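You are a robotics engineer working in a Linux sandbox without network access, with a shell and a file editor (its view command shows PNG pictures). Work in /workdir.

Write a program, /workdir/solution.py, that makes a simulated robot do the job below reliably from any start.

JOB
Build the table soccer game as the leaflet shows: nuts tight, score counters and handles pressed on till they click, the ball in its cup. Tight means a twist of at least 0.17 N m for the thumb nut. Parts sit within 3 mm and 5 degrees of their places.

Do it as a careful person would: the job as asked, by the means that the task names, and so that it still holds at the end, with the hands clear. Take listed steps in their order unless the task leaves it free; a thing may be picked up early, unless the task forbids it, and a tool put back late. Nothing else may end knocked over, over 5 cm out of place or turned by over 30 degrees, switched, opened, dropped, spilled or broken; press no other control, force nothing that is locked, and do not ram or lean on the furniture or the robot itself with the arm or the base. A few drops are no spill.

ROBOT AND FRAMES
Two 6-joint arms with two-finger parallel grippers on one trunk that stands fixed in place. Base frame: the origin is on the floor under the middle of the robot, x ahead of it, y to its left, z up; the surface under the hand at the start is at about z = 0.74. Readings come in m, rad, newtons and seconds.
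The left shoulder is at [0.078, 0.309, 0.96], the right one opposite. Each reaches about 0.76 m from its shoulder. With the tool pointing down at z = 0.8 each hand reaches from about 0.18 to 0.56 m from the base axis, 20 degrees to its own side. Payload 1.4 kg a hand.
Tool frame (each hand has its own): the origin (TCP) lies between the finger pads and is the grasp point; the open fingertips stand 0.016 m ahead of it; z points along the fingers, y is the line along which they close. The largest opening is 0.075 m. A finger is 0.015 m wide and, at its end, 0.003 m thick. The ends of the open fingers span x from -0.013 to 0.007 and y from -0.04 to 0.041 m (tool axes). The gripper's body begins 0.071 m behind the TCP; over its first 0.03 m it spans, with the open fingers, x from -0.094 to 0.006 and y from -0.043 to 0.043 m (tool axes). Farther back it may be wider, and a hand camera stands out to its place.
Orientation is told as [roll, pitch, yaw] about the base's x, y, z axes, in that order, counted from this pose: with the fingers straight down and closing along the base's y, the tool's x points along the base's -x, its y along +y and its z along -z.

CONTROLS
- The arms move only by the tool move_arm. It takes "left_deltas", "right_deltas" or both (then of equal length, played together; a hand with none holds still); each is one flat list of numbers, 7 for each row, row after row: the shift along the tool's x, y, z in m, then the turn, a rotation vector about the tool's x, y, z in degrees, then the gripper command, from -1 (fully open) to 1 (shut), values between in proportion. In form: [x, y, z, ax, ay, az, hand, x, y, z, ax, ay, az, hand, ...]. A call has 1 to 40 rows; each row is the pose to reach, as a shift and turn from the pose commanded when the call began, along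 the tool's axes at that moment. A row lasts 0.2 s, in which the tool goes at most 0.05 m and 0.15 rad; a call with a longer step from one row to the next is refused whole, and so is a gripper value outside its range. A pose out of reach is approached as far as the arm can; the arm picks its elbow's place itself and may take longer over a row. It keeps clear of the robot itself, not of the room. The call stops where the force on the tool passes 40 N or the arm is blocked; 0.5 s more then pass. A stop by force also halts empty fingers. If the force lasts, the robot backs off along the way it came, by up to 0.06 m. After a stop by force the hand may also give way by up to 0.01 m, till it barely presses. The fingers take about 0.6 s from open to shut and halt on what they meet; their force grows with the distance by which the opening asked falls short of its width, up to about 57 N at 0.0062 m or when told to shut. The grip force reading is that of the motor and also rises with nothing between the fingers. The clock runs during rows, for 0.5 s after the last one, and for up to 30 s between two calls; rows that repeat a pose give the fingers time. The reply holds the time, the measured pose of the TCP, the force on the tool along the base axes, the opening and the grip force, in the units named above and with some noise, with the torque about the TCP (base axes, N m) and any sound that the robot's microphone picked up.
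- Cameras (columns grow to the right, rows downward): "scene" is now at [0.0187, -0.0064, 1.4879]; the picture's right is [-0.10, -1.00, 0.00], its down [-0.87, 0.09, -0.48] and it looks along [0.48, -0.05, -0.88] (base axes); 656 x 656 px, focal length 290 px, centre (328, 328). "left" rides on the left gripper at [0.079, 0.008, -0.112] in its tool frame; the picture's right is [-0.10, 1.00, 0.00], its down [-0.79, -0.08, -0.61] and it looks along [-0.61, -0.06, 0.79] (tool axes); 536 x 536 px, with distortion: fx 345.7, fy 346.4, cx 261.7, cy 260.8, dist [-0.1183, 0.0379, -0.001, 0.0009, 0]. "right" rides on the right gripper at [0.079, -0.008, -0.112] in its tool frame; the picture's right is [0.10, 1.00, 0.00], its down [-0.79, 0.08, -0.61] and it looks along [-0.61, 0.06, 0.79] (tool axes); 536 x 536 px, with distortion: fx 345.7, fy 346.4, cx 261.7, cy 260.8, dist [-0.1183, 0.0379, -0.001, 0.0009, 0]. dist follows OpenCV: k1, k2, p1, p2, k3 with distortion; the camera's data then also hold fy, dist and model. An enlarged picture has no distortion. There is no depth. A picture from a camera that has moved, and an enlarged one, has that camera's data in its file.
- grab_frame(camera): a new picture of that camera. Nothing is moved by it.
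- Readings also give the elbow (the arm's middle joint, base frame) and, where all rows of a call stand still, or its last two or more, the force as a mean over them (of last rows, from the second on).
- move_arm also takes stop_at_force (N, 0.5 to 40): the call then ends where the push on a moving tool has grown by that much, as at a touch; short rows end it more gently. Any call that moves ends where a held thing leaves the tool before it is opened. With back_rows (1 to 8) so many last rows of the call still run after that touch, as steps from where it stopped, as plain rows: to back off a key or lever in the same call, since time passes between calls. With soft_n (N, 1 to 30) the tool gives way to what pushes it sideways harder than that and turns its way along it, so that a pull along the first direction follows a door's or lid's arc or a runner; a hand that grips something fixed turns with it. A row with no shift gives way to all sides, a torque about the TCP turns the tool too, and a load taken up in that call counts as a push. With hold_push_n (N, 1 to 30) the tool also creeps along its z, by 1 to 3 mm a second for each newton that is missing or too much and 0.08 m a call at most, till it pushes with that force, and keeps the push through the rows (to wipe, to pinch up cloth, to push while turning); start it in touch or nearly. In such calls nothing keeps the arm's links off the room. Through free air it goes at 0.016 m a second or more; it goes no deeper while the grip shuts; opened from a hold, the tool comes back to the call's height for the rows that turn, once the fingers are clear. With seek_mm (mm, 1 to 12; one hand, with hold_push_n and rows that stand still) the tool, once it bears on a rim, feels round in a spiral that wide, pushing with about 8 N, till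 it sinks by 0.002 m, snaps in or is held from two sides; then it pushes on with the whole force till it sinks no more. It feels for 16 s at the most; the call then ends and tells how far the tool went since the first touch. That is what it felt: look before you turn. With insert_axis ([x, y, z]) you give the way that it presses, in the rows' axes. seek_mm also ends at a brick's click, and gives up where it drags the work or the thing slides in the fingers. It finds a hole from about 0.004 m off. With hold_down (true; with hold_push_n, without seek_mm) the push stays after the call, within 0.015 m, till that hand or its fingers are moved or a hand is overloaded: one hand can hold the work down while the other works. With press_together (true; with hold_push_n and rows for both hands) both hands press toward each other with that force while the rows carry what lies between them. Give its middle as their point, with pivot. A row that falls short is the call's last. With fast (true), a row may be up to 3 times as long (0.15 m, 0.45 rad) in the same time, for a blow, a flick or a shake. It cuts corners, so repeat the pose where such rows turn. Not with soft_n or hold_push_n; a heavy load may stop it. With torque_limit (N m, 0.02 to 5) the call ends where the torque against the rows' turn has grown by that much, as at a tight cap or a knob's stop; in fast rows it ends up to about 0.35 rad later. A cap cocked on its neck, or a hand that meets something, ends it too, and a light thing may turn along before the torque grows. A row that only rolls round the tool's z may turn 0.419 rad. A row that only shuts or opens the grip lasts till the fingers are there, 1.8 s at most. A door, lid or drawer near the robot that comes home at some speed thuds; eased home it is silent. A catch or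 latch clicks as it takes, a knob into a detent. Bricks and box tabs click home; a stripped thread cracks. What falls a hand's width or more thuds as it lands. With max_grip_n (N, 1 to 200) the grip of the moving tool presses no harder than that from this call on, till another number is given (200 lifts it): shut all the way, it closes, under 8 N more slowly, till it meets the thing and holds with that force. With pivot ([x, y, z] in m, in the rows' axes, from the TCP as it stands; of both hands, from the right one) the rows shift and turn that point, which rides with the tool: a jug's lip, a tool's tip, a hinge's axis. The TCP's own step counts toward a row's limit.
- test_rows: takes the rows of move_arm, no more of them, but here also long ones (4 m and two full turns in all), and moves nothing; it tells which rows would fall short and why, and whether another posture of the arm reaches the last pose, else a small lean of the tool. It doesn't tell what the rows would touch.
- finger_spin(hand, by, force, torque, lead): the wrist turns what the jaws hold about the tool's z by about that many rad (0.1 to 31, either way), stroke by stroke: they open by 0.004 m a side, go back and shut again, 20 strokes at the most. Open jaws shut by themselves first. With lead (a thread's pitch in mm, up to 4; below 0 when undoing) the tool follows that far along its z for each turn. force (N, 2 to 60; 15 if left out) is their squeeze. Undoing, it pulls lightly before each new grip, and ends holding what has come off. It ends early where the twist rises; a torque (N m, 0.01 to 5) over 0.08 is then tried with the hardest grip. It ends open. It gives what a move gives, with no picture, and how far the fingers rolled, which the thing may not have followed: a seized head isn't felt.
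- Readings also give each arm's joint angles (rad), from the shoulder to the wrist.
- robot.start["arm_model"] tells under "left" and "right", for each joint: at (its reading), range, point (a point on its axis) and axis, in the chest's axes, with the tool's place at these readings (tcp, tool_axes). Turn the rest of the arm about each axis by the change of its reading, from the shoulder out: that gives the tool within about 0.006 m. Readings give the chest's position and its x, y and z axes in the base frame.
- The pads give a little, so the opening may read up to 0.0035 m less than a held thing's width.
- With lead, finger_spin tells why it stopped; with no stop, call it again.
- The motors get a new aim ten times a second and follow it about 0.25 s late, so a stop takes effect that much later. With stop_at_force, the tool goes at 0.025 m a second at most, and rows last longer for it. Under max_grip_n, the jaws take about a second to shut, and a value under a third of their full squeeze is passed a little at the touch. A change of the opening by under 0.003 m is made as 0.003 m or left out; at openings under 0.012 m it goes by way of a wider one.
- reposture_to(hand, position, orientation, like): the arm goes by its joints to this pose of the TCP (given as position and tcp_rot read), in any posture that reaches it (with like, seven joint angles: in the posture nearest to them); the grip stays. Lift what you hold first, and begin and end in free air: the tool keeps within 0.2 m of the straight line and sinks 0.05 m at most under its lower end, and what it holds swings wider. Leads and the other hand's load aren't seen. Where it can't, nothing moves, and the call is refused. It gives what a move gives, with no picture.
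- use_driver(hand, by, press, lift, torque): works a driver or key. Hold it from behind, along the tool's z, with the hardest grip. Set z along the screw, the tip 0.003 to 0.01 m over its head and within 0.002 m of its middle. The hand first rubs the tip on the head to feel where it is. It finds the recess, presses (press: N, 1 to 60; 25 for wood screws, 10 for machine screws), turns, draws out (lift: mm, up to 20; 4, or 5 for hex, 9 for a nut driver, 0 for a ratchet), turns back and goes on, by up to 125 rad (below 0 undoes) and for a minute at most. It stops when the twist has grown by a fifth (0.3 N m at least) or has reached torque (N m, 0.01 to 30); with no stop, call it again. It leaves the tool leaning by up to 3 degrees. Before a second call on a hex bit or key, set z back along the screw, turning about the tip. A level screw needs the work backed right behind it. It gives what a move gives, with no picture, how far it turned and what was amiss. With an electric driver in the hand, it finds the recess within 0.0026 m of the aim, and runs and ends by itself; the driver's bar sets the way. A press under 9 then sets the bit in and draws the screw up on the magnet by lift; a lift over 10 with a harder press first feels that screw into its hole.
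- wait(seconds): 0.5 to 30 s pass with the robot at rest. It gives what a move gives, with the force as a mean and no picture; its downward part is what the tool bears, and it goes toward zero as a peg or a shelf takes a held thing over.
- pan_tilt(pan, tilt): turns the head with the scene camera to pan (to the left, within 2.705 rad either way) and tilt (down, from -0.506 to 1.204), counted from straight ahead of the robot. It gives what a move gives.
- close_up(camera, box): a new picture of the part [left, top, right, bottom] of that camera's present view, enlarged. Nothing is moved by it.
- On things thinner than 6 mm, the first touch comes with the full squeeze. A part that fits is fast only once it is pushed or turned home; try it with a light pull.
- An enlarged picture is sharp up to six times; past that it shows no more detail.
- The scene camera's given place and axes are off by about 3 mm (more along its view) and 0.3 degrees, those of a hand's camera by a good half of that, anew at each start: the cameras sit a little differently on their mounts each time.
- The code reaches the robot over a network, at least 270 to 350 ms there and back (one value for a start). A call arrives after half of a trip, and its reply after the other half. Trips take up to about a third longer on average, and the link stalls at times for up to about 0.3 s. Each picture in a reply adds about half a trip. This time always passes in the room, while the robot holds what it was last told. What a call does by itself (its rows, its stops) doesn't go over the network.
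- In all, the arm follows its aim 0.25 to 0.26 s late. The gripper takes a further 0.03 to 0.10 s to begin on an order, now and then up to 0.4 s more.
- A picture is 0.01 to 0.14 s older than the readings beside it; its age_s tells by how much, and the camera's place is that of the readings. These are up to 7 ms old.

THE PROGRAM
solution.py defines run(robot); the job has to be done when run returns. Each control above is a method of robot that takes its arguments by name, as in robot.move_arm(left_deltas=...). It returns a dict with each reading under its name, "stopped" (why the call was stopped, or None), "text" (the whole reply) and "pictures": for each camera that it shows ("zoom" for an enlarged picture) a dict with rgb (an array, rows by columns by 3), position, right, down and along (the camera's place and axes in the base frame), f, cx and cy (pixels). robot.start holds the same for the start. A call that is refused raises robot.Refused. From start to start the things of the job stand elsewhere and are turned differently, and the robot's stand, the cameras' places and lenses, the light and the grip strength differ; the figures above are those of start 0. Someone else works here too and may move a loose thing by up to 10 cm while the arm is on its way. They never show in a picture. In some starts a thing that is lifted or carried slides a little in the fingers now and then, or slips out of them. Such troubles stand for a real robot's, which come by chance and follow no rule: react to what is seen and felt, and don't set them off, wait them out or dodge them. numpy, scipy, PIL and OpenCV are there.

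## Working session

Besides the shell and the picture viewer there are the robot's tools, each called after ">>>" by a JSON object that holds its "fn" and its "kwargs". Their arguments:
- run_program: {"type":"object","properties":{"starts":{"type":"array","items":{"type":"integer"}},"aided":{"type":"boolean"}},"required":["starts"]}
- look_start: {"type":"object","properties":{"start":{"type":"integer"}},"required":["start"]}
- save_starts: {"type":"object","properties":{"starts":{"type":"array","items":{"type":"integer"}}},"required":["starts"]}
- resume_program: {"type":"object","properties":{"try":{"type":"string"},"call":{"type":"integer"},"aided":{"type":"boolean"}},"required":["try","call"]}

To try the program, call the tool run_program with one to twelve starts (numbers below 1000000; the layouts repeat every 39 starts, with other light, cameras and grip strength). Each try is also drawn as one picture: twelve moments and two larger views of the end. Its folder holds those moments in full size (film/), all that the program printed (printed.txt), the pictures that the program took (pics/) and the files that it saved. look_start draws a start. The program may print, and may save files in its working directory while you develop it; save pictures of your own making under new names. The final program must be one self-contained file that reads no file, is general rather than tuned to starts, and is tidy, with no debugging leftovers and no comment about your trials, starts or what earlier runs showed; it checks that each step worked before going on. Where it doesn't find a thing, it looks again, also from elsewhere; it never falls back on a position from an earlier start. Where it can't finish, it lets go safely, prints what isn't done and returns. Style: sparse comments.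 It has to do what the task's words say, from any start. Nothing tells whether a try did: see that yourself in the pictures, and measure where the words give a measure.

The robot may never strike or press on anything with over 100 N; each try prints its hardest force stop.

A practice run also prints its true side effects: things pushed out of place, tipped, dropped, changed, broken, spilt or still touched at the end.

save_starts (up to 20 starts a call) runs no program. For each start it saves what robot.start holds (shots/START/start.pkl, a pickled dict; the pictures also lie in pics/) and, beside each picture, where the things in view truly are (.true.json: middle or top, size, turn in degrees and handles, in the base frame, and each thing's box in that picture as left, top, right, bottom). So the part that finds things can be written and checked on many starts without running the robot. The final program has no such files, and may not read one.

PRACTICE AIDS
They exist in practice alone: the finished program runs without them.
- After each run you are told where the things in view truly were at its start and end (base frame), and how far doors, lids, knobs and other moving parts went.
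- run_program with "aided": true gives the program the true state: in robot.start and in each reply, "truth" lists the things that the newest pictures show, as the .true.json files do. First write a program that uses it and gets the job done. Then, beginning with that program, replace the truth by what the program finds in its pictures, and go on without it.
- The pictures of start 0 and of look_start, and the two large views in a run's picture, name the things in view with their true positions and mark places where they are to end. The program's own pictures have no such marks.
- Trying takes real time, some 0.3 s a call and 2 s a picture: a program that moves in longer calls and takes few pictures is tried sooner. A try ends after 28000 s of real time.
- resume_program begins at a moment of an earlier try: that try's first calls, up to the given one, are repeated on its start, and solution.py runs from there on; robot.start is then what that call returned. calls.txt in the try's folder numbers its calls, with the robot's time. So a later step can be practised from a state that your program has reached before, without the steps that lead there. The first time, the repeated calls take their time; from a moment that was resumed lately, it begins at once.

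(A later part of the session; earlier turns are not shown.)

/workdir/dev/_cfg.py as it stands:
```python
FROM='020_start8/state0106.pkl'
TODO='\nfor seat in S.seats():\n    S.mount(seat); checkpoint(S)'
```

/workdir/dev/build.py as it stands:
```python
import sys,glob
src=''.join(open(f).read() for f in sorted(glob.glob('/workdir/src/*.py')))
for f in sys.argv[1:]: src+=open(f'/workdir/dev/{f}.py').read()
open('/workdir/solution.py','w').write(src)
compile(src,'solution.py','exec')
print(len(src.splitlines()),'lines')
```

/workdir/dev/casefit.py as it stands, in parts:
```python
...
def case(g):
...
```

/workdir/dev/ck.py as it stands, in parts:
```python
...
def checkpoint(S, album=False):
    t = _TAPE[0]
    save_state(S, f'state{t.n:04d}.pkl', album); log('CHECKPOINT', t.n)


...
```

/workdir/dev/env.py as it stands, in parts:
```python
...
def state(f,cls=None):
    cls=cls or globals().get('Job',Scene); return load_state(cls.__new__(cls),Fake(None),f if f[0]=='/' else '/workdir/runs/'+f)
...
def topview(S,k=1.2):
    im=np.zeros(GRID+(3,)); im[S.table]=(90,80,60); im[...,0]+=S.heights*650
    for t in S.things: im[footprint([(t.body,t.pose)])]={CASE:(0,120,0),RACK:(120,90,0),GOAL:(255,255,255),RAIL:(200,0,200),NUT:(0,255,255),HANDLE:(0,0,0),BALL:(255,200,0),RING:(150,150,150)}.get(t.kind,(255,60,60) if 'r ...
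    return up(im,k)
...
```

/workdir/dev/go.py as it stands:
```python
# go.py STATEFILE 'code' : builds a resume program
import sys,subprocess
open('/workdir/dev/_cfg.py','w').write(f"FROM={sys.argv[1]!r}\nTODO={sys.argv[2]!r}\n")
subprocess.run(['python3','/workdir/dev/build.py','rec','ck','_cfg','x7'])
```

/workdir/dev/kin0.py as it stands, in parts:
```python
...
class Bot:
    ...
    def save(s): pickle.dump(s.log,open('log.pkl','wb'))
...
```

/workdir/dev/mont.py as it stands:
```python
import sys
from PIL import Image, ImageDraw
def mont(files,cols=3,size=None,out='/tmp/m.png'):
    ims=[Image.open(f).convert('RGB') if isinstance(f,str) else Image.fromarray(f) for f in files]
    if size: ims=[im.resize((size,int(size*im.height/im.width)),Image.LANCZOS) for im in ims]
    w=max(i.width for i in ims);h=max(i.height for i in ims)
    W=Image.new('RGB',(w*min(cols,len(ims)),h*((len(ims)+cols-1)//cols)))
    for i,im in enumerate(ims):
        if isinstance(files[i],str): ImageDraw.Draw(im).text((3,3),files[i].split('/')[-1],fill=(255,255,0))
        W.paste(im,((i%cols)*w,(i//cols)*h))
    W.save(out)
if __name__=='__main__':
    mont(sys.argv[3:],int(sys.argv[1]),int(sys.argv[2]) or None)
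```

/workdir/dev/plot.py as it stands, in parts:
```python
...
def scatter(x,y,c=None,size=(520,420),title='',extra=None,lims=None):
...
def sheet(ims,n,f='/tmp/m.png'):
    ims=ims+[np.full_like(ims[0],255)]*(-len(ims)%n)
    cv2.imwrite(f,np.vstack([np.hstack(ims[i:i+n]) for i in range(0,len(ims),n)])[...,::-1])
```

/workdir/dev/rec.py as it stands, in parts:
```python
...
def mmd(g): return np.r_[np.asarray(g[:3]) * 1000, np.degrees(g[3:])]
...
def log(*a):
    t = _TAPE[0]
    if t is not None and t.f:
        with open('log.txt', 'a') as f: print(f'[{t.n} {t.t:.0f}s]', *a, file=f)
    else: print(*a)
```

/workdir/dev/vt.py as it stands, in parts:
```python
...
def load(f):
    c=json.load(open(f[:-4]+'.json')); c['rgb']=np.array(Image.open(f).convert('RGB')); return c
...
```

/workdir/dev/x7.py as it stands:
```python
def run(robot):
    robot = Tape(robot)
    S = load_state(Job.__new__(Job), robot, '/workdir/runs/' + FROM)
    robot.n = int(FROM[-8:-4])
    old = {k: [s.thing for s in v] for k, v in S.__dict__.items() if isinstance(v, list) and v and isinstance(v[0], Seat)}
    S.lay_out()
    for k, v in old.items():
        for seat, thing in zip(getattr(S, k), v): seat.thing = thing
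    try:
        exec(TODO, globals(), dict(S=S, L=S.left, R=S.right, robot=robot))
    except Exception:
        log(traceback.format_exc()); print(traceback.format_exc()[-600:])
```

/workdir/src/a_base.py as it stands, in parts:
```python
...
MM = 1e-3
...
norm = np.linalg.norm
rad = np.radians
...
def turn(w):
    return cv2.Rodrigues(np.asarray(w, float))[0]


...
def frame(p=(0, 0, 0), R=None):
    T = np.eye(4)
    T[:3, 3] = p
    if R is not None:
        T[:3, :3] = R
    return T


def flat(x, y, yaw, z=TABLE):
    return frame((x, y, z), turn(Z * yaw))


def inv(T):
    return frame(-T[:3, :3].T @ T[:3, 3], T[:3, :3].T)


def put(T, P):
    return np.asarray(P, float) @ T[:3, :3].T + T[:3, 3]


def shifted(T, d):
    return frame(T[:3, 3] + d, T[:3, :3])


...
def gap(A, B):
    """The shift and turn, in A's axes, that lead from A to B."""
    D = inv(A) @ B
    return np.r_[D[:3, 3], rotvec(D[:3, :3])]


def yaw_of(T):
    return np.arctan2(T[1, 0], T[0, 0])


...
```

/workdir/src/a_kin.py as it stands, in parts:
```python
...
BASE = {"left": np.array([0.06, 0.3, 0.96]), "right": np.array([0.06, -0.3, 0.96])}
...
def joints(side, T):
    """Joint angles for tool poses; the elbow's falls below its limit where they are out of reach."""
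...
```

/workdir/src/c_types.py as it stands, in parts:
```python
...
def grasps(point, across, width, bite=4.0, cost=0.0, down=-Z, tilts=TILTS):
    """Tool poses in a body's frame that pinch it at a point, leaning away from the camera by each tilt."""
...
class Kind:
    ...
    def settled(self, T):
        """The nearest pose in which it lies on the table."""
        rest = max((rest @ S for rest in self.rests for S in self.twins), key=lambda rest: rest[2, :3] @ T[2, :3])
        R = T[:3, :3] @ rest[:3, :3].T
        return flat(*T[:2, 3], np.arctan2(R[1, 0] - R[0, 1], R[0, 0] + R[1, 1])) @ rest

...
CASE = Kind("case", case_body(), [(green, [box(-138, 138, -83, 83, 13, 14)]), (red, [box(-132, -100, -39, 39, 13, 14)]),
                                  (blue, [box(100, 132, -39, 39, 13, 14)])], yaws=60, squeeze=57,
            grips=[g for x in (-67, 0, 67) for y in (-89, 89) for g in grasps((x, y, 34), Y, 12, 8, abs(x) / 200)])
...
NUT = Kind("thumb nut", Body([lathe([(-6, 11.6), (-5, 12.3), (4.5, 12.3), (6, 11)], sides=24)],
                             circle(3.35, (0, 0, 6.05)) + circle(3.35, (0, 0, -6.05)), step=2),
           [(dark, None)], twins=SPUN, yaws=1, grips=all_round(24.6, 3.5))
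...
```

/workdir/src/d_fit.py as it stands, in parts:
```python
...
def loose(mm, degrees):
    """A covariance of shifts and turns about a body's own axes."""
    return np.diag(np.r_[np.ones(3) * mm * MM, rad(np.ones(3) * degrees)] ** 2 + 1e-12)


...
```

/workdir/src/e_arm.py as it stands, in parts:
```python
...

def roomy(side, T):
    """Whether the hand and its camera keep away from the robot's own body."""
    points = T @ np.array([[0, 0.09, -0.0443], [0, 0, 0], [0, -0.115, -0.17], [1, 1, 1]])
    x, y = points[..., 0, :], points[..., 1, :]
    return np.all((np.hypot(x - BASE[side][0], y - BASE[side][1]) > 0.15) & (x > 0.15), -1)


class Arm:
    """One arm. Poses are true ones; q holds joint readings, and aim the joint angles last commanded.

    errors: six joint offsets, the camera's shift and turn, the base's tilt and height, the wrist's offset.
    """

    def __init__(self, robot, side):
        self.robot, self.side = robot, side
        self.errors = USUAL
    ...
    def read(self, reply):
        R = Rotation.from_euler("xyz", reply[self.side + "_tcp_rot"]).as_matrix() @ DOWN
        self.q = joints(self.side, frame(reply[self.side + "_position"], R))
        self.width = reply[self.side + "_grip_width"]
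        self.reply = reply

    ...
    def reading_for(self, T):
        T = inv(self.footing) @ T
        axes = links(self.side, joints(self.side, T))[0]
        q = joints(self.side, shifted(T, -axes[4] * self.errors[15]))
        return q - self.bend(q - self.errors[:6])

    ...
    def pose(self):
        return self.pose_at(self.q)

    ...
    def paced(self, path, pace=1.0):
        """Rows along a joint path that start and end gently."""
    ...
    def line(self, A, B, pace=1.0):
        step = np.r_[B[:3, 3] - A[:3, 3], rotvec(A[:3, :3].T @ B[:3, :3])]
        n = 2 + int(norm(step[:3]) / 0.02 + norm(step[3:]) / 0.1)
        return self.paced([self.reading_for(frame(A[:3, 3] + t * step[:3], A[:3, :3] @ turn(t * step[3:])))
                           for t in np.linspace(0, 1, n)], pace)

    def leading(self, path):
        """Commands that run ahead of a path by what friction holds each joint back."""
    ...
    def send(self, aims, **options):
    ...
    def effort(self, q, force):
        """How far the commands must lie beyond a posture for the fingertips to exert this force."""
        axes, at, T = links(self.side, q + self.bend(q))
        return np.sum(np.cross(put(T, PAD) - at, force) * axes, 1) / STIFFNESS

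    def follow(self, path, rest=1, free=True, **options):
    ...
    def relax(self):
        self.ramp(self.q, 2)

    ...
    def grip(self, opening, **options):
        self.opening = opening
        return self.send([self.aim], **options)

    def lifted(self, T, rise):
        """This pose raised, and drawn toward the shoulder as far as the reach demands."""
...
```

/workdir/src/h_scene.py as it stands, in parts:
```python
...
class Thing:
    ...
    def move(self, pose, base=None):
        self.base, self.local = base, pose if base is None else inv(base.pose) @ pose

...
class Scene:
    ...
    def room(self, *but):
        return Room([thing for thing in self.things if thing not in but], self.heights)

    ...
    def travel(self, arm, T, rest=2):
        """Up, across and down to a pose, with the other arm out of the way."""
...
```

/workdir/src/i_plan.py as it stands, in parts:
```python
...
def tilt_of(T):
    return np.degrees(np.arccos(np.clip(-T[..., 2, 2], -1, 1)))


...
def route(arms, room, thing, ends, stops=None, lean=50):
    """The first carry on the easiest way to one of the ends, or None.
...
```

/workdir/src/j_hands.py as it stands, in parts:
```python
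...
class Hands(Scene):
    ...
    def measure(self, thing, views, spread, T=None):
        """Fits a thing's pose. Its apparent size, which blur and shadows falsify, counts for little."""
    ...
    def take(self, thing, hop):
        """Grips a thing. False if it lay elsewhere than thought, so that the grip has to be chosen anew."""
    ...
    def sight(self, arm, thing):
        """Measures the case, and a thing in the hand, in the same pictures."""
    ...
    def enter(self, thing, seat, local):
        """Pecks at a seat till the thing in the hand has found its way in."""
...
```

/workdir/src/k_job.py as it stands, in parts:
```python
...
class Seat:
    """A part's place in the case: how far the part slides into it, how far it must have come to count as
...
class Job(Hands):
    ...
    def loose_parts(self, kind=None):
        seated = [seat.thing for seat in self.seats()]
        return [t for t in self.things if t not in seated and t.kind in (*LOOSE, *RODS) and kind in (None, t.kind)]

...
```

View /tmp/m.png

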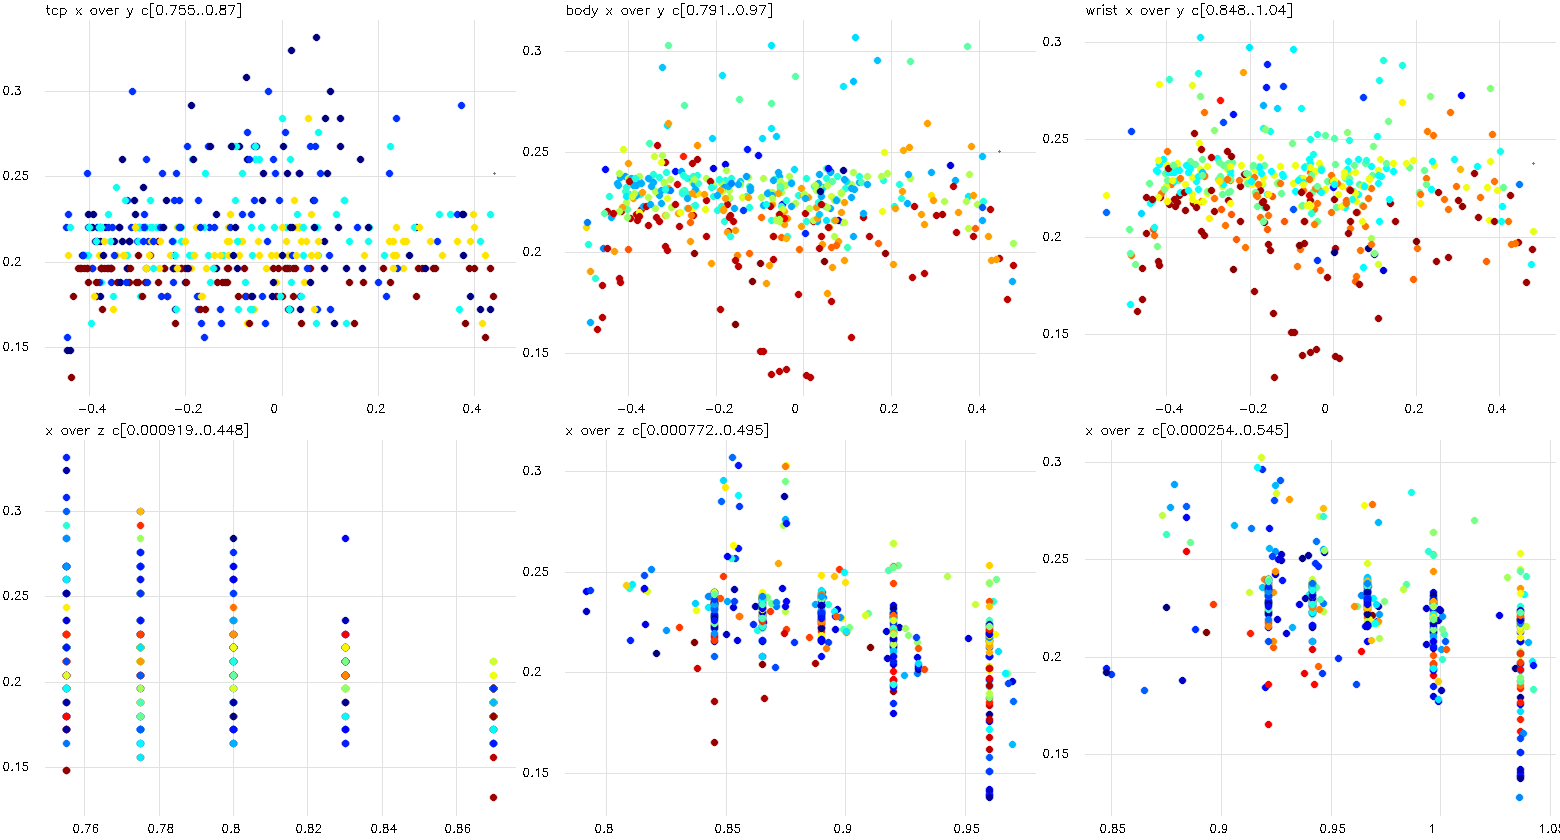

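```bash
cd /workdir/dev && cat > t.py <<'EOF'
from env import *
from plot import *
from scipy.optimize import least_squares
D=pickle.load(open('/tmp/D.pkl','rb'))
D=[d for d in D if d[3] and abs(d[2][1,3])<.36]
Ts=np.array([(a+b)/2 for s,a,b,_ in D])
def model(p,Ts):
    pts=np.array([[p[0],0,p[1]],[-.0443,0,p[2]],[-.0443,0,p[3]],[p[9],0,p[10]]]); r=np.array([p[4],p[5],p[6],p[11]])
    P=np.einsum('nij,kj->nki',Ts[:,:3,:3],pts)+Ts[:,None,:3,3]
    dz=np.maximum(P[...,2]-p[8],0)+np.maximum(p[12]-P[...,2],0); 
    need=p[7]+np.sqrt(np.maximum(r**2-dz**2,0))-np.maximum(dz-r,0)*3
    return (P[...,0]-need).min(1)
best=None
rng=np.random.default_rng(0)
for k in range(40):
    p0=np.array([.07,-.115,-.09,-.2,.04,.06,.05,.17,.94,0,0,.02,.8])+rng.normal(size=13)*.012
    r=least_squares(model,p0,args=(Ts,),loss='soft_l1',f_scale=.004)
    if best is None or r.cost<best.cost: best=r
print((best.x*1000).round(), np.percentile(best.fun*1000,[0,1,5,25,50,75,95,99,100]))
e=best.fun*1000
sheet([scatter(Ts[:,2,3],e,tilt_of(Ts),title='err over z'),scatter(Ts[:,0,0],e,Ts[:,2,3],title='err over toolx.x'),scatter(Ts[:,0,2],e,Ts[:,2,3],title='err over toolz.x')],3)
EOF
OMP_NUM_THREADS=1 python3 t.py
```

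```text
[  96. -130.  -73. -187.   18.   78.   30.  159.  849.   -6.   -6.   48.  839.] [-32.95 -26.86 -18.77  -5.66   0.25   4.6   12.14  23.09  39.63]
```

```bash
cd /workdir/dev && cat > t.py <<'EOF'
from env import *
from plot import *
D=pickle.load(open('/tmp/D.pkl','rb'))
D=[d for d in D if d[3]]
Ts=np.array([a for s,a,b,_ in D])
v=tilt_of(Ts)<1
ims=[]
for z in (.755,.775,.8,.83,.87):
    k=v&(abs(Ts[:,2,3]-z)<1e-3)
    ims.append(scatter(np.degrees(np.arctan2(-Ts[k,1,0],-Ts[k,0,0])),Ts[k,0,3],np.abs(Ts[k,1,3]),title=f'z={z} x over yaw',size=(500,330)))
k=~v
ims.append(scatter(Ts[k,0,2],Ts[k,0,3],Ts[k,0,0],title='x over toolz.x; c toolx.x',size=(500,330)))
sheet(ims,3)
EOF
OMP_NUM_THREADS=1 python3 t.py
```

```text
(no output)
```

View /tmp/m.png

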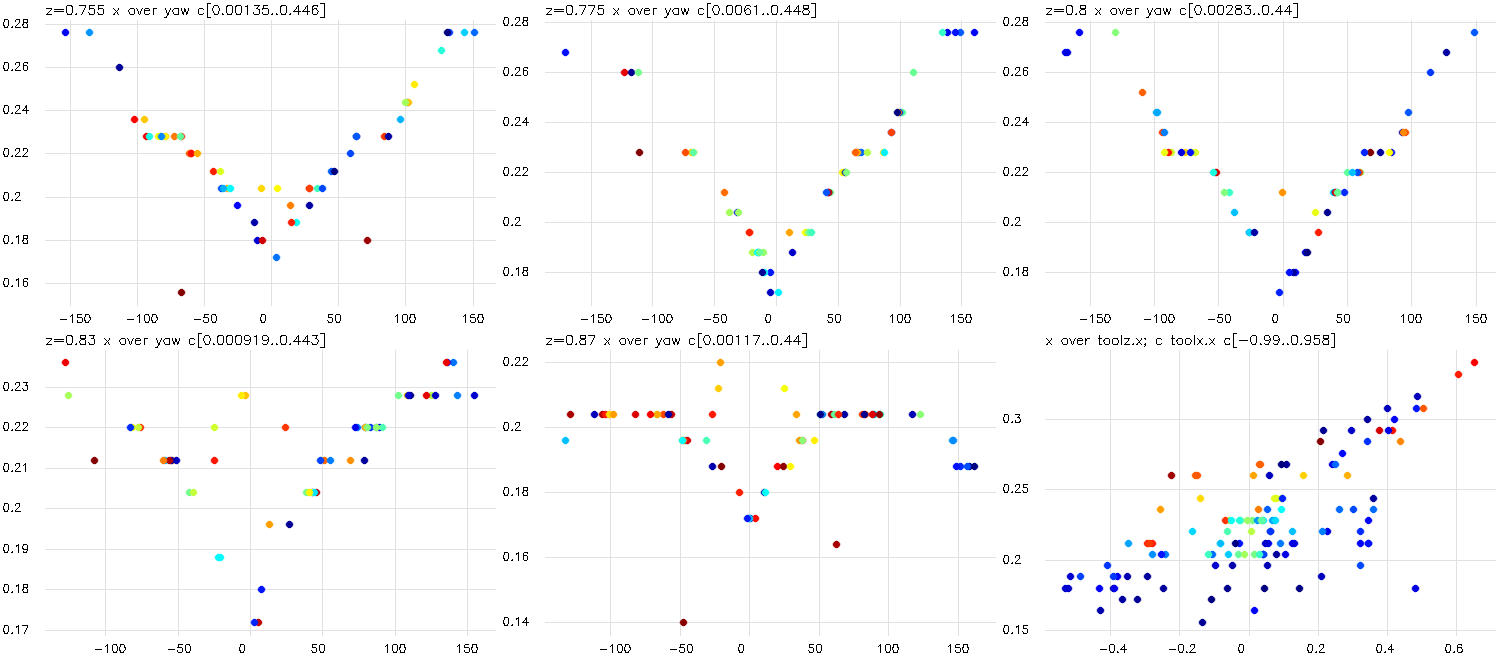

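```bash
cd /workdir/dev && cat > t.py <<'EOF'
from env import *
from plot import *
D=pickle.load(open('/tmp/D.pkl','rb'))
S=[d[0] for d in D if d[3]]; Ts=np.array([a for s,a,b,k in D if k])
for pts in ([(x,y,z) for x,Y_ in((.006,.058),(-.1,.04)) for y in(Y_,-Y_) for z in(-.07,-.12)],
            [(x,y,z) for x,Y_ in((.006,.058),(-.1,.04)) for y in(Y_,-Y_) for z in(-.07,-.17)]):
    P=np.einsum('nij,kj->nki',Ts[:,:3,:3],np.array(pts))+Ts[:,None,:3,3]
    m=P[...,0].min(1)
    print(np.percentile(m*1000,[0,5,25,50,75,90,95,99,100]))
    cam=np.einsum('nij,kj->nki',Ts[:,:3,:3],np.array([(.09,0,-.115)]))[:,0]+Ts[:,:3,3]
    d=np.array([np.hypot(*(c-BASE[s])[:2]) for c,s in zip(cam,S)])
    k=m>.18
    print(np.c_[m[k],d[k],cam[k],tilt_of(Ts[k])/1000].round(3)*1000)
EOF
OMP_NUM_THREADS=1 python3 t.py | head -70
```

```text
[ 80.3  130.57 158.04 166.91 172.75 186.04 193.81 235.96 250.  ]
[[ 195.  100.  143. -356.  971.   23.]
 [ 186.  342.  261.  -23.  870.    0.]
 [ 184.  357.  326.  -62.  861.   16.]
 [ 182.  236.  295. -328.  893.    2.]
 [ 206.   65.  122. -321.  915.    0.]
 [ 181.  462.  331.   74.  901.   42.]
 [ 186.  204.  261. -263.  890.    0.]
 [ 185.  202.  262. -301.  890.    0.]
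 [ 184.   77.  129. -265.  985.    0.]
 [ 182.   82.  130. -343.  945.    0.]
 [ 187.  232.  292. -303.  890.    0.]
 [ 193.   78.  136. -284.  985.    0.]
 [ 215.  369.  189.   46.  819.   35.]
 [ 209.  234.  163.  -91.  945.   31.]
 [ 231.  128.  171. -365.  859.    6.]
 [ 186.  230.  277. -375.  870.    0.]
 [ 188.  252.  259. -146.  890.    0.]
 [ 216.  217.  183. -121.  812.   29.]
 [ 182.   72.  132. -301.  978.    4.]
 [ 204.  132.  166. -222.  945.   32.]
 [ 203.  138.  180. -232.  852.   20.]
 [ 181.   78.  111. -241.  981.    2.]
 [ 239.  132.  183. -346.  842.   25.]
 [ 182.   71.  131. -311.  985.    0.]
 [ 187.  227.  256. -185.  915.    0.]
 [ 188.  226.  257. -410.  890.    0.]
 [ 184.  224.  262. -395.  870.    0.]
 [ 183.  260.  188.  -74.  921.   38.]
 [ 192.  118.  148. -378.  970.   21.]
 [ 183.  125.  185. -307. 1015.   32.]
 [ 192.   67.  119. -332.  875.   21.]
 [ 188.  191.  131. -122.  915.   21.]
 [ 187.  284.  256.  -95.  890.    0.]
 [ 194.   56.  114. -288.  870.    0.]
 [ 202.  119.  169. -348.  859.   17.]
 [ 250.  252.  182.  -80.  812.   29.]
 [ 182.  274.  298. -164.  915.    0.]
 [ 185.  158.  132. -159.  918.   26.]
 [ 188.  357.  190.   33.  822.   25.]
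 [ 181.  226.  282. -260.  915.    0.]
 [ 180.  362.  335.  -65.  870.    0.]
 [ 188.  201.  259. -329.  870.    0.]
 [ 183.  314.  327. -134.  842.   15.]
 [ 207.  113.  172. -291.  945.   32.]
 [ 218.   78.  138. -300.  945.    0.]
 [ 190.   78.  138. -302. 1007.   18.]
 [ 185.  155.  214. -279.  976.   39.]
 [ 243.  185.  168.  150.  861.    5.]
 [ 181.  274.  334.  293.  915.    0.]
 [ 200.  479.  186. -162.  835.   28.]
 [ 212.  187.  175.  152.  816.   27.]
 [ 187.  176.  124.  136.  938.   19.]
 [ 190.   56.  115.  310.  870.    0.]
 [ 186.  233.  293.  307.  890.    0.]
 [ 188.  213.  257.  219.  915.    0.]
 [ 191.   83.  138.  328.  945.    0.]
 [ 186.  287.  171.   35.  856.    8.]
 [ 219.  279.  175.   46.  864.    4.]
 [ 226.  168.  182.  184.  854.   19.]
 [ 197.   82.  129.  255.  949.    2.]
 [ 190.   79.  139.  297.  945.    0.]
 [ 183.  313.  296.   94.  870.    0.]
 [ 216.   79.  139.  296.  945.    0.]
 [ 249.  199.  181.  142.  847.   13.]
 [ 187.  212.  256.  219.  915.    0.]
 [ 186.  253.  287.  190.  840.   25.]
 [ 244.  151.  178.  395.  852.   20.]]
[ 73.23 122.67 155.93 166.73 172.3  185.37 191.1  223.15 238.52]
[[ 195.  100.  143. -356.  971.   23.]
```

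```bash
cd /workdir && python3 - <<'EOF'
import re
p='src/e_arm.py'; s=open(p).read()
a=s.index('def roomy'); b=s.index('class Arm')
s=s[:a]+'''def roomy(side, T):
    """Whether the hand and its camera keep away from the robot's own body."""
    corners = np.array([(x, y, -0.09, 1) for x in (0.006, -0.1) for y in (0.058, -0.058)]).T
    x, y, z = np.moveaxis(T[..., :3, :] @ [0.09, 0, -0.115, 1], -1, 0)
    camera = (np.hypot(x - BASE[side][0], y - BASE[side][1]) > 0.15) & ((x > 0.2) | (z > 0.89))
    return camera & ((T[..., 0, :] @ corners).min(-1) > 0.182)


'''+s[b:]
open(p,'w').write(s)
EOF
cd dev && cat > t.py <<'EOF'
from env import *
D=pickle.load(open('/tmp/D.pkl','rb'))
print(np.mean([roomy(s,b) for s,a,b,k in D if k]))
S=state('021_start8/state0403.pkl')
for t in S.things: print(t.kind.name,(t.pose[:3,3]*1000).round(),np.degrees(yaw_of(t.pose)).round(), [round(norm((t.pose[:3,3]-b)[:2])*1000) for b in BASE.values()])
Image.fromarray(topview(S,1.6)).save('/tmp/m.png')
EOF
OMP_NUM_THREADS=1 python3 t.py; sed -n '60,$p' ../runs/021_start8/log.txt | grep -v "fit " | cut -c1-150 | tail -62
```

```text
0.0136986301369863
case [ 362. -153.  741.] 10.0 [544, 336]
rack [482. 416. 740.] 108.0 [437, 831]
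blue attack rod [ 328. -159.  794.] -170.0 [532, 302]
blue defense rod [ 460. -136.  794.] -170.0 [592, 432]
red defense rod [ 264. -170.  795.] 10.0 [512, 242]
red attack rod [ 396. -147.  795.] 10.0 [559, 369]
handle [344.  75. 750.] -0.0 [362, 470]
ring [ 461. -316.  745.] -0.0 [735, 401]
handle [407.  43. 750.] 16.0 [432, 488]
handle [460.  62. 750.] -4.0 [466, 540]
thumb nut [563.  -1. 746.] 0.0 [586, 585]
thumb nut [347.  -2. 746.] 0.0 [416, 414]
handle [288.  56. 750.] 21.0 [334, 423]
thumb nut [246. 142. 746.] -0.0 [244, 480]
side rail [346. -64. 803.] -170.0 [463, 371]
side rail [ 376. -240.  806.] 10.0 [626, 322]
red score counter [542.  52. 747.] 84.0 [542, 597]
ball [ 341. -354.  751.] 0.0 [712, 287]
thumb nut [640. 244. 746.] 0.0 [583, 795]
goal [ 210. -178.  774.] -170.0 [501, 193]
blue score counter [630.  59. 747.] 25.0 [619, 674]
goal [ 513. -125.  774.] 11.0 [621, 485]
[248 491s]   lower 0.6
[253 495s] seated blue attack rod [1.16 1.74 0.72 0.28 0.13 0.09]
[253 495s] route blue attack rod 1 hops 2.2 right 2 checks [ 331.24 -157.99] tilts 0.0 0.0
[259 512s]   hover [ 0.42  2.12  1.14 -0.28  0.14  0.  ]
[260 514s]   at grasp [ 1.24  4.06  1.3  -0.88  0.45  0.16]
[262 517s]   width 10.1 10.0 [ 0.66  2.41  1.66 -0.36  0.32  0.13]
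[269 531s]   peck 0 sunk -4.4 track [-2.75 -1.35  5.17] off [ 3.26  1.45 11.44  0.25 -0.57  0.06]
[272 537s]   peck 1 sunk 7.1 track [ 0.07 -0.13 -7.37] off [ 0.51  0.84 -0.05  0.54 -0.27 -0.15]
[272 537s]   lower -0.1
[273 540s]   lower 0.2
[278 544s] seated blue attack rod [ 0.47  0.88 -0.17  0.42 -0.71  0.06]
[278 544s] CHECKPOINT 278
[278 544s] route blue defense rod 2 hops 6.8 left 4 checks [ 462.01 -134.63] tilts 25.0 25.0
[284 559s]   hover [ 2.72 -3.57  0.59  0.44  0.04  0.55]
[286 563s]   hover [ 1.04 -0.32  0.93  0.07  0.25 -0.06]
[287 566s]   at grasp [ 2.65  1.08  0.12 -0.03  0.66 -0.02]
[289 568s]   width 10.4 10.0 [ 2.43  0.57  0.22 -0.06  0.55 -0.07]
[295 579s]   peck 0 sunk -1.2 track [-1.43  0.51  1.49] off [-2.91 -0.4   8.2  -0.41 -0.71 -0.08]
[298 586s]   peck 1 sunk 5.7 track [-0.35  0.65 -4.42] off [ 0.7   1.23  1.35  0.39  0.96 -0.07]
[298 586s]   lower 1.3
[299 590s]   lower 0.6
[304 594s] seated blue defense rod [ 0.86  1.3   0.46 -0.01 -2.    0.14]
[304 594s] route blue defense rod 1 hops 2.4 right 2 checks [ 461.15 -133.63] tilts 2.0 0.0
[310 611s]   hover [ 0.65 -0.09 -0.77 -0.06  0.07  0.36]
[311 614s]   at grasp [ 0.41  0.69 -0.41 -0.18  0.19  0.26]
[313 616s]   width 10.4 10.0 [ 0.4   0.29  0.01 -0.07  0.2   0.31]
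[320 630s]   peck 0 sunk -7.1 track [-0.59 -0.62  8.07] off [ 0.77  2.07 14.12  0.5  -0.09 -0.01]
[323 636s]   peck 1 sunk 7.2 track [-0.28 -1.03 -7.33] off [ 0.91  1.34 -0.21  0.6  -0.08 -0.1 ]
[323 636s]   lower -0.2
[324 639s]   lower -0.1
[329 643s] seated blue defense rod [ 0.21  1.08 -0.19  0.42 -1.37  0.35]
[329 643s] CHECKPOINT 329
[329 643s] route side rail 1 hops 2.0 right 2 checks [347.28 -64.19] tilts 0.0 0.0
[329 643s] route side rail 1 hops 2.0 left 2 checks [347.28 -64.19] tilts 0.0 0.0
[334 656s]   hover [ 1.39 -2.72 -0.86  0.38 -0.    0.42]
[335 659s]   at grasp [ 2.25 -2.32 -1.1   0.4  -0.04  0.41]
[337 661s]   width 17.2 18.000000000000004 [ 2.65 -2.27 -0.7   0.39  0.07  0.41]
[343 671s]   peck 0 sunk -6.5 track [-0.73 -1.42  6.33] off [ 1.08  1.28 30.52  0.31 -0.75  0.18]
[346 676s]   peck 1 sunk 8.9 track [-0.23 -0.42 -7.77] off [ 0.26  0.3  15.15  0.41  0.57 -0.19]
[346 676s]   lower 15.1
[347 680s]   lower -1.2
[352 684s] seated side rail [ 0.   -0.56 -0.88  0.19  0.23  0.15]
[352 684s] CHECKPOINT 352
[352 684s] route side rail 2 hops 5.6 left 10 checks [445. 150.] tilts 0.0 0.0
[358 699s]   hover [ 0.69 -3.19 -0.99  0.06  0.02  0.48]
[359 702s]   at grasp [ 2.12 -2.96 -0.7  -0.    0.06  0.38]
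[361 704s]   width 17.2 18.000000000000004 [ 2.63 -2.99  0.12  0.12  0.29  0.37]
[364 710s]   laid [ 1.3   0.12 -0.46 -0.06 -0.23 -0.01]
[367 714s] route side rail 1 hops 3.4 right 2 checks [ 377.63 -240.48] tilts 7.0 7.0
[373 732s]   hover [ 0.26  1.54 -0.56 -0.21  0.    0.12]
[374 735s]   at grasp [-0.85  2.41  0.6  -0.48 -0.09  0.06]
[376 737s]   width 17.2 18.000000000000004 [-0.84  2.42  0.51 -0.58 -0.16  0.01]
[382 750s]   peck 0 sunk -5.7 track [ 0.81 -0.68  6.86] off [ 0.77 -2.71 29.66  0.04 -0.   -0.33]
[385 756s]   peck 1 sunk 1.4 track [ 1.02  0.75 -2.59] off [ 0.77  0.7  22.6  -0.01  0.57 -0.11]
[388 761s]   peck 2 sunk 1.2 track [-0.36 -0.25 -1.79] off [-0.29 -0.15 22.77 -0.11  0.42 -0.01]
[391 767s]   peck 3 sunk 1.1 track [ 0.5  -0.59 -0.91] off [-0.06 -0.5  22.93 -0.23  0.04 -0.1 ]
[394 772s]   peck 4 sunk 1.6 track [-2.98  0.84 -1.29] off [-3.91  1.63 22.37  0.05  0.17  0.15]
[397 778s]   peck 5 sunk 7.0 track [-0.04 -0.36 -6.48] off [ 2.14  0.17 16.97 -0.16  0.12  0.08]
[397 778s]   lower 17.0
[398 782s]   lower -0.3
[403 786s] seated side rail [-1.06 -0.02  0.77  0.19  0.3   0.12]
[403 786s] CHECKPOINT 403
```

```bash
cd /workdir && cat > /tmp/code.py <<'EOF'
seat=Seat("thumb nut", NUT, (132,-89,72), 0, 12, 1.0, lean=10)
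thing=[t for t in S.loose_parts(NUT) if abs(t.pose[0,3]-.347)<.01][0]
ends = CASE.settled(S.case.pose) @ seat.local @ np.array(NUT.twins)
for _ in range(3):
    hop=route([R],S.room(thing),thing,(ends,np.zeros(len(ends))),None,seat.lean)
    if S.take(thing,hop): break
local = min((seat.local @ Q for Q in NUT.twins), key=lambda local: norm(gap(S.case.pose @ local, hop.pose)))
S.travel(R, R.lifted(S.case.pose @ local @ inv(thing.local), seat.depth + 0.012))
checkpoint(S)
S.enter(thing,seat,local)
checkpoint(S)
log(R.reply['text'])
r=robot.finger_spin(hand='right',by=6.28,force=15,lead=1.0); log(r['text']); R.read(r); R.aim=R.q; R.exact=False
thing.move(thing.pose,S.case)
views=S.sight(R,thing); f=S.measure(thing,views[::-1],loose([1,1,3],[1,1,0]),S.case.pose@shifted(local,Z*.009)); log('nut',mmd(gap(S.case.pose@local,f.pose)))
r=robot.finger_spin(hand='right',by=31,force=15,lead=1.0,torque=0.3); log(r['text']); R.read(r); R.aim=R.q
views=S.sight(R,thing); f=S.measure(thing,views[::-1],loose([1,1,3],[1,1,0]),S.case.pose@shifted(local,Z*.005)); log('nut',mmd(gap(S.case.pose@local,f.pose)))
checkpoint(S)
EOF
python3 dev/go.py 021_start8/state0403.pkl "$(cat /tmp/code.py)"; tail -2 runs/021_start8/calls.txt
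```

```text
1890 lines
402 785.9 s close_up
403 786.4 s close_up
```

>>> {"fn": "resume_program", "kwargs": {"try": "021_start8", "call": 403}}

```text
start 8: the program ran to its end; ended at 805 s after 8 calls; force stops 0; side effects: kicker nut1 is still touched; picture: runs/023_start8/film.png
truly, at the start (base frame, m): soccer game case middle [0.468, -0.149, 0.781], turned -88.0 degrees; red defense rod middle [0.456, 0.432, 0.776], turned -137.0 degrees; blue attack rod middle [0.484, 0.347, 0.776], turned -137.0 degrees; red attack rod middle [0.442, 0.475, 0.776], turned -137.0 degrees; blue defense rod middle [0.47, 0.39, 0.776], turned -137.0 degrees; goal middle [0.253, -0.159, 0.76], turned 83.0 degrees; side rail middle [0.435, 0.175, 0.746], turned -106.0 degrees; goal middle [0.528, -0.34, 0.76], turned 35.0 degrees; side rail middle [0.45, -0.435, 0.746], turned 83.0 degrees; small ball middle [0.34, -0.353, 0.751], turned -102.0 degrees; rod handle middle [0.285, 0.057, 0.75], turned -159.0 degrees; thumb nut middle [0.559, 0.001, 0.746], turned -71.0 degrees; rod handle middle [0.34, 0.075, 0.75], turned 0.0 degrees; thumb nut middle [0.344, -0.001, 0.746], turned -173.0 degrees; rod handle middle [0.404, 0.043, 0.75], turned -163.0 degrees; thumb nut middle [0.243, 0.141, 0.746], turned 106.0 degrees
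truly, at the end (base frame, m): soccer game case middle [0.359, -0.152, 0.781], turned -79.0 degrees; red defense rod middle [0.259, -0.155, 0.785], turned -169.0 degrees; blue attack rod middle [0.329, -0.173, 0.785], turned 11.0 degrees; red attack rod middle [0.391, -0.133, 0.785], turned 11.0 degrees; blue defense rod middle [0.458, -0.136, 0.785], turned 11.0 degrees; goal middle [0.203, -0.181, 0.779], turned 101.0 degrees; side rail middle [0.375, -0.239, 0.804], turned 101.0 degrees; goal middle [0.511, -0.122, 0.774], turned -79.0 degrees; side rail middle [0.344, -0.064, 0.804], turned 101.0 degrees; small ball middle [0.34, -0.353, 0.751], turned -102.0 degrees; rod handle middle [0.285, 0.057, 0.75], turned -159.0 degrees; thumb nut middle [0.559, 0.001, 0.746], turned -71.0 degrees; rod handle middle [0.34, 0.075, 0.75], turned 0.0 degrees; thumb nut middle [0.341, -0.004, 0.746], turned -174.0 degrees; rod handle middle [0.404, 0.043, 0.75], turned -163.0 degrees; thumb nut middle [0.243, 0.141, 0.746], turned 106.0 degrees
Traceback (most recent call last):
  File "solution.py", line 1888, in run
    exec(TODO, globals(), dict(S=S, L=S.left, R=S.right, robot=robot))
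    ~~~~^^^^^^^^^^^^^^^^^^^^^^^^^^^^^^^^^^^^^^^^^^^^^^^^^^^^^^^^^^^^^^
  File "<string>", line 7, in <module>
  File "<string>", line 7, in <genexpr>
NameError: name 'seat' is not defined. Did you mean: 'Seat'?
```

```bash
cd /workdir && sed -i 's/exec(TODO, globals(), dict(S=S, L=S.left, R=S.right, robot=robot))/exec(TODO, dict(globals(), S=S, L=S.left, R=S.right, robot=robot))/' dev/x7.py && python3 dev/go.py 021_start8/state0403.pkl "$(cat /tmp/code.py)"
```

```text
1890 lines
```

>>> {"fn": "resume_program", "kwargs": {"try": "021_start8", "call": 403}}

```text
start 8: the program ran to its end; ended at 879 s after 23 calls; force stops 0; side effects: kicker nut1 is still touched; picture: runs/024_start8/film.png
truly, at the start (base frame, m): soccer game case middle [0.468, -0.149, 0.781], turned -88.0 degrees; red defense rod middle [0.456, 0.432, 0.776], turned -137.0 degrees; blue attack rod middle [0.484, 0.347, 0.776], turned -137.0 degrees; red attack rod middle [0.442, 0.475, 0.776], turned -137.0 degrees; blue defense rod middle [0.47, 0.39, 0.776], turned -137.0 degrees; goal middle [0.253, -0.159, 0.76], turned 83.0 degrees; side rail middle [0.435, 0.175, 0.746], turned -106.0 degrees; goal middle [0.528, -0.34, 0.76], turned 35.0 degrees; side rail middle [0.45, -0.435, 0.746], turned 83.0 degrees; small ball middle [0.34, -0.353, 0.751], turned -102.0 degrees; rod handle middle [0.285, 0.057, 0.75], turned -159.0 degrees; thumb nut middle [0.559, 0.001, 0.746], turned -71.0 degrees; rod handle middle [0.34, 0.075, 0.75], turned 0.0 degrees; thumb nut middle [0.344, -0.001, 0.746], turned -173.0 degrees; rod handle middle [0.404, 0.043, 0.75], turned -163.0 degrees; thumb nut middle [0.243, 0.141, 0.746], turned 106.0 degrees
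truly, at the end (base frame, m): soccer game case middle [0.358, -0.152, 0.781], turned -79.0 degrees; red defense rod middle [0.259, -0.155, 0.785], turned -168.0 degrees; blue attack rod middle [0.329, -0.173, 0.785], turned 11.0 degrees; red attack rod middle [0.391, -0.133, 0.785], turned 10.0 degrees; blue defense rod middle [0.458, -0.136, 0.785], turned -169.0 degrees; goal middle [0.203, -0.181, 0.779], turned 101.0 degrees; side rail middle [0.376, -0.239, 0.804], turned 101.0 degrees; goal middle [0.511, -0.122, 0.774], turned -79.0 degrees; side rail middle [0.344, -0.064, 0.804], turned 101.0 degrees; small ball middle [0.34, -0.353, 0.751], turned -102.0 degrees; rod handle middle [0.285, 0.057, 0.75], turned -159.0 degrees; thumb nut middle [0.559, 0.001, 0.746], turned -71.0 degrees; rod handle middle [0.34, 0.075, 0.75], turned 0.0 degrees; thumb nut middle [0.506, -0.214, 0.822], turned -30.0 degrees; rod handle middle [0.404, 0.043, 0.75], turned -163.0 degrees; thumb nut middle [0.243, 0.141, 0.746], turned 106.0 degrees
```

```bash
cd /workdir && cut -c1-330 runs/024_start8/log.txt
```

```text
[403 0s] route thumb nut 1 hops 2.0 right 45 checks [ 507.15 -217.09] tilts 0.0 0.0
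[405 794s]   fit thumb nut [ 0.76  0.87  0.11  0.13  0.25 -0.  ] 0.85 = 0.72 0.99 33
[408 800s]   fit thumb nut [-0.49  0.6   0.15 -0.03 -0.   -0.  ] 0.74 = 0.55 0.98 22
[408 800s]   hover [-0.29  0.45 -0.65 -0.05 -0.16 -0.06]
[409 802s]   at grasp [ 0.52  1.07 -0.98 -0.02 -0.1  -0.08]
[411 805s]   width 24.2 24.6 [ 1.02  1.28 -0.39 -0.07 -0.1  -0.08]
[412 812s] CHECKPOINT 412
[414 812s]   fit case [ 0.97 -0.69 -0.24  0.06  0.44 -0.07] 0.87 = 0.89 0.59 355
[414 812s]   fit thumb nut [ 0.48 -0.59 -0.56  1.37  1.4   0.16] 0.91 = 0.82 0.99 53
[417 817s]   fit case [-1.82  2.39  1.05  0.22  0.11  0.41] 0.92 = 0.89 0.66 350
[417 817s]   fit thumb nut [ 0.48 -0.56 -0.56  1.34  1.38  0.2 ] 0.88 = 0.77 0.99 50
[417 817s]   peck 0 sunk -5.4 track [-0.13  0.65  6.29] off [-0.41  2.9  17.46  0.52  0.03 -0.43]
[420 822s]   fit case [ 0.85 -0.12 -0.47 -0.   -0.02  0.02] 0.92 = 0.92 0.64 343
[420 822s]   fit thumb nut [ 0.49 -0.6  -0.55  1.32  1.36  0.17] 0.87 = 0.76 0.99 49
[420 822s]   peck 1 sunk 1.5 track [ 0.44 -0.61 -1.57] off [ 0.49  0.7  10.47  0.37  0.12 -0.02]
[420 822s] CHECKPOINT 420
[420 822s] time: 822.5
left_position: [0.2735, 0.4174, 0.9702]
left_tcp_rot: [-0.004, 0.021, 0.037]
left_contact_force: [1.1, -0.3, -0.5]
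left_mean force: [0.72, 0.19, -0.37]
left_ft_torque: [0.0, -0.01, 0.0]
left_grip_width: 0.0341
left_grasp_force: 0.1
left_joint angles: [-0.431, 0.063, 0.0, 1.805, 1.295, 1.574, -0.394]
left_elbow: [0.093, 0.3151, 1.2229]
right_position: [0.5022, -0.2105, 0.8408]
right_tcp_rot: [-0.052, 0.017, -0.396]
right_contact_force: [0.9, 0.6, 0.5]
right_mean force: [0.61, 0.18, 0.94]
right_ft_torque: [-0.04, 0.0, -0.01]
right_grip_width: 0.0242
right_grasp_force: 27.8
right_joint angles: [0.161, 1.033, 0.0, 0.84, 1.312, 1.606, 0.557]
right_elbow: [0.3039, -0.2601, 1.0951]
right joints allow a turn about the tool's z of: [1.396, -2.618]
chest position: [0.0, 0.0002, 0.9599]
chest axes: [[1.0, 0.0, 0.0], [0.0, 1.0, 0.0], [0.0, 0.0, 1.0]]
[421 853s] STOPPED finger_spin the arm has no room for the strokes
[421 853s] time: 853.1
left_position: [0.2731, 0.4176, 0.9703]
left_tcp_rot: [-0.004, 0.021, 0.037]
left_contact_force: [-0.5, 0.5, -0.5]
left_ft_torque: [-0.01, -0.01, 0.02]
left_grip_width: 0.0341
left_grasp_force: 0.0
left_joint angles: [-0.431, 0.061, 0.0, 1.805, 1.295, 1.574, -0.394]
left_elbow: [0.0931, 0.315, 1.2241]
right_position: [0.5082, -0.2184, 0.8282]
right_tcp_rot: [-0.042, -0.057, -1.944]
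right_contact_force: [0.4, 0.0, -0.2]
right_ft_torque: [-0.03, -0.05, 0.03]
right_grip_width: 0.0242
right_grasp_force: 15.0
right_joint angles: [0.106, 0.794, 0.0, 1.316, 1.096, 1.602, 2.053]
right_elbow: [0.2669, -0.278, 1.1449]
chest position: [0.0, 0.0002, 0.9599]
chest axes: [[1.0, 0.0, 0.0], [0.0, 1.0, 0.0], [0.0, 0.0, 1.0]]
fingers rolled: 1.1
strokes: 4
stopped: the arm has no room for the strokes
[423 853s]   fit case [ 1.27 -1.5  -1.74 -0.1  -0.72 -0.06] 0.92 = 0.9 0.66 304
[423 853s]   fit thumb nut [-0.1  -0.24 -1.22  0.53 -1.04  0.  ] 0.69 = 0.48 0.99 42
[423 853s] nut [-0.1  -0.24  7.78  0.53 -1.04  0.  ]
[424 878s] STOPPED finger_spin the arm has no room for the strokes
[424 878s] time: 878.5
left_position: [0.2729, 0.4176, 0.9705]
left_tcp_rot: [-0.004, 0.021, 0.035]
left_contact_force: [0.3, -0.1, 0.5]
left_ft_torque: [-0.02, -0.07, 0.07]
left_grip_width: 0.0341
left_grasp_force: 0.1
left_joint angles: [-0.431, 0.061, 0.0, 1.805, 1.297, 1.576, -0.396]
left_elbow: [0.0931, 0.315, 1.2241]
right_position: [0.508, -0.22, 0.8253]
right_tcp_rot: [-0.042, -0.045, -1.952]
right_contact_force: [1.8, 0.3, 1.3]
right_ft_torque: [-0.09, -0.06, -0.01]
right_grip_width: 0.0242
right_grasp_force: 15.7
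right_joint angles: [0.099, 0.792, 0.0, 1.335, 1.073, 1.592, 2.051]
right_elbow: [0.2669, -0.28, 1.145]
chest position: [0.0, 0.0002, 0.9599]
chest axes: [[1.0, 0.0, 0.0], [0.0, 1.0, 0.0], [0.0, 0.0, 1.0]]
fingers rolled: 0.052
strokes: 3
stopped: the arm has no room for the strokes
[426 878s]   fit case [-0.02 -0.07  1.22  0.03  0.17 -0.32] 0.91 = 0.92 0.64 299
[426 878s]   fit thumb nut [ 0.06  0.28  1.39  0.48 -1.21  0.  ] 0.78 = 0.61 0.99 49
[426 878s] nut [ 0.06  0.28  6.39  0.48 -1.21  0.  ]
[426 878s] CHECKPOINT 426
```

```bash
cd /workdir && cat > /tmp/code.py <<'EOF'
thing=[t for t in S.things if t.base is R][0]
local=frame(np.array([132,-89,76])*MM)
c=put(S.case.pose,local[:3,3])
def spin(T,a,about): return frame(about)@frame(R=turn(Z*a))@frame(-about)@T
def stroke(T,a,push,parts=3):
    for k in range(parts):
        path=R.paced([R.reading_for(spin(T,t,c)) for t in np.linspace(a*k/parts,a*(k+1)/parts,9)],1.0)
        aims=[x+R.effort(q,-Z*push) for x,q in zip(R.leading(path),path)]
        ok=R.send(aims+aims[-1:])
        log('   lag',np.degrees(R.aim-R.q),'z',(R.pose[2,3]-c[2])*1000,'xy',(R.pose[:2,3]-spin(T,a*(k+1)/parts,c)[:2,3])*1000,'Tz',R.reply['right_ft_torque'][2],'J6',np.degrees(R.q[5]).round())
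def height():
    views=S.sight(R,thing); f=S.measure(thing,views[::-1],loose([1,1,3],[1,1,0])); thing.move(f.pose,S.case); log('nut',mmd(gap(S.case.pose@local,f.pose)))
    return f.pose[2,3]
stroke(R.pose,-1.3,3)
thing.move(thing.pose,S.case); R.relax(); R.grip(.042); z=height()
G=[g for g in grasps((0,0,0),Y,24.6,3.5,tilts=(15,))][0][0]
for n in range(7):
    c=put(S.case.pose,local[:3,3])
    Ts=np.array([flat(c[0],c[1],a,z)@G for a in rad(np.arange(0,360,5))])
    q6=joints('right',Ts)[:,5]-R.errors[5]
    T=Ts[np.argmin(np.abs(q6+1.7))]
    if n==0: R.follow(R.line(R.pose,shifted(R.pose,Z*.02))+R.paced([R.reading_for(shifted(R.pose,Z*.02)),R.reading_for(shifted(T,Z*.02))])+R.line(shifted(T,Z*.02),T,.3))
    else: R.follow(R.paced([R.reading_for(spin(T,t,c)) for t in np.linspace(-3.4,0,20)]))
    log('start miss',mmd(gap(T,R.pose)))
    R.opening=0; R.send([(R.aim+R.q)/2],max_grip_n=10); R.grip(0); log('width',R.width,R.reply['right_grasp_force'])
    stroke(T,-3.4,1)
    R.relax(); R.grip(.042); z=height()
checkpoint(S)
EOF
python3 dev/go.py 024_start8/state0420.pkl "$(cat /tmp/code.py)"
```

```text
1890 lines
```

>>> {"fn": "resume_program", "kwargs": {"try": "024_start8", "call": 420}}

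```text
start 8: the program ran to its end; ended at 841 s after 12 calls; force stops 0; side effects: kicker nut1 is still touched; picture: runs/025_start8/film.png
truly, at the start (base frame, m): soccer game case middle [0.468, -0.149, 0.781], turned -88.0 degrees; red defense rod middle [0.456, 0.432, 0.776], turned -137.0 degrees; blue attack rod middle [0.484, 0.347, 0.776], turned -137.0 degrees; red attack rod middle [0.442, 0.475, 0.776], turned -137.0 degrees; blue defense rod middle [0.47, 0.39, 0.776], turned -137.0 degrees; goal middle [0.253, -0.159, 0.76], turned 83.0 degrees; side rail middle [0.435, 0.175, 0.746], turned -106.0 degrees; goal middle [0.528, -0.34, 0.76], turned 35.0 degrees; side rail middle [0.45, -0.435, 0.746], turned 83.0 degrees; small ball middle [0.34, -0.353, 0.751], turned -102.0 degrees; rod handle middle [0.285, 0.057, 0.75], turned -159.0 degrees; thumb nut middle [0.559, 0.001, 0.746], turned -71.0 degrees; rod handle middle [0.34, 0.075, 0.75], turned 0.0 degrees; thumb nut middle [0.344, -0.001, 0.746], turned -173.0 degrees; rod handle middle [0.404, 0.043, 0.75], turned -163.0 degrees; thumb nut middle [0.243, 0.141, 0.746], turned 106.0 degrees
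truly, at the end (base frame, m): soccer game case middle [0.359, -0.152, 0.781], turned -79.0 degrees; red defense rod middle [0.26, -0.155, 0.785], turned 4.0 degrees; blue attack rod middle [0.329, -0.173, 0.785], turned -169.0 degrees; red attack rod middle [0.392, -0.133, 0.785], turned -169.0 degrees; blue defense rod middle [0.458, -0.136, 0.785], turned -169.0 degrees; goal middle [0.204, -0.182, 0.779], turned 101.0 degrees; side rail middle [0.376, -0.239, 0.804], turned 101.0 degrees; goal middle [0.511, -0.122, 0.774], turned -79.0 degrees; side rail middle [0.344, -0.064, 0.804], turned 101.0 degrees; small ball middle [0.34, -0.353, 0.751], turned -102.0 degrees; rod handle middle [0.285, 0.057, 0.75], turned -159.0 degrees; thumb nut middle [0.559, 0.001, 0.746], turned -71.0 degrees; rod handle middle [0.34, 0.075, 0.75], turned 0.0 degrees; thumb nut middle [0.506, -0.214, 0.822], turned -59.0 degrees; rod handle middle [0.404, 0.043, 0.75], turned -163.0 degrees; thumb nut middle [0.243, 0.141, 0.746], turned 106.0 degrees
 File "<string>", line 9, in stroke
  File "solution.py", line 796, in send
    self.read(self.robot.move_arm(**{self.side + "_deltas": self.rows(aims[i:i + 40])}, **options))
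              ~~~~~~~~~~~~~~~~~~~^^^^^^^^^^^^^^^^^^^^^^^^^^^^^^^^^^^^^^^^^^^^^^^^^^^^^^^^^^^^^^^^^
  File "solution.py", line 1811, in call
    r = getattr(s.r, name)(**k)
           ~~~~~~~~~~~~^^
Refused: row 1 steps farther than a row can; nothing moved
```

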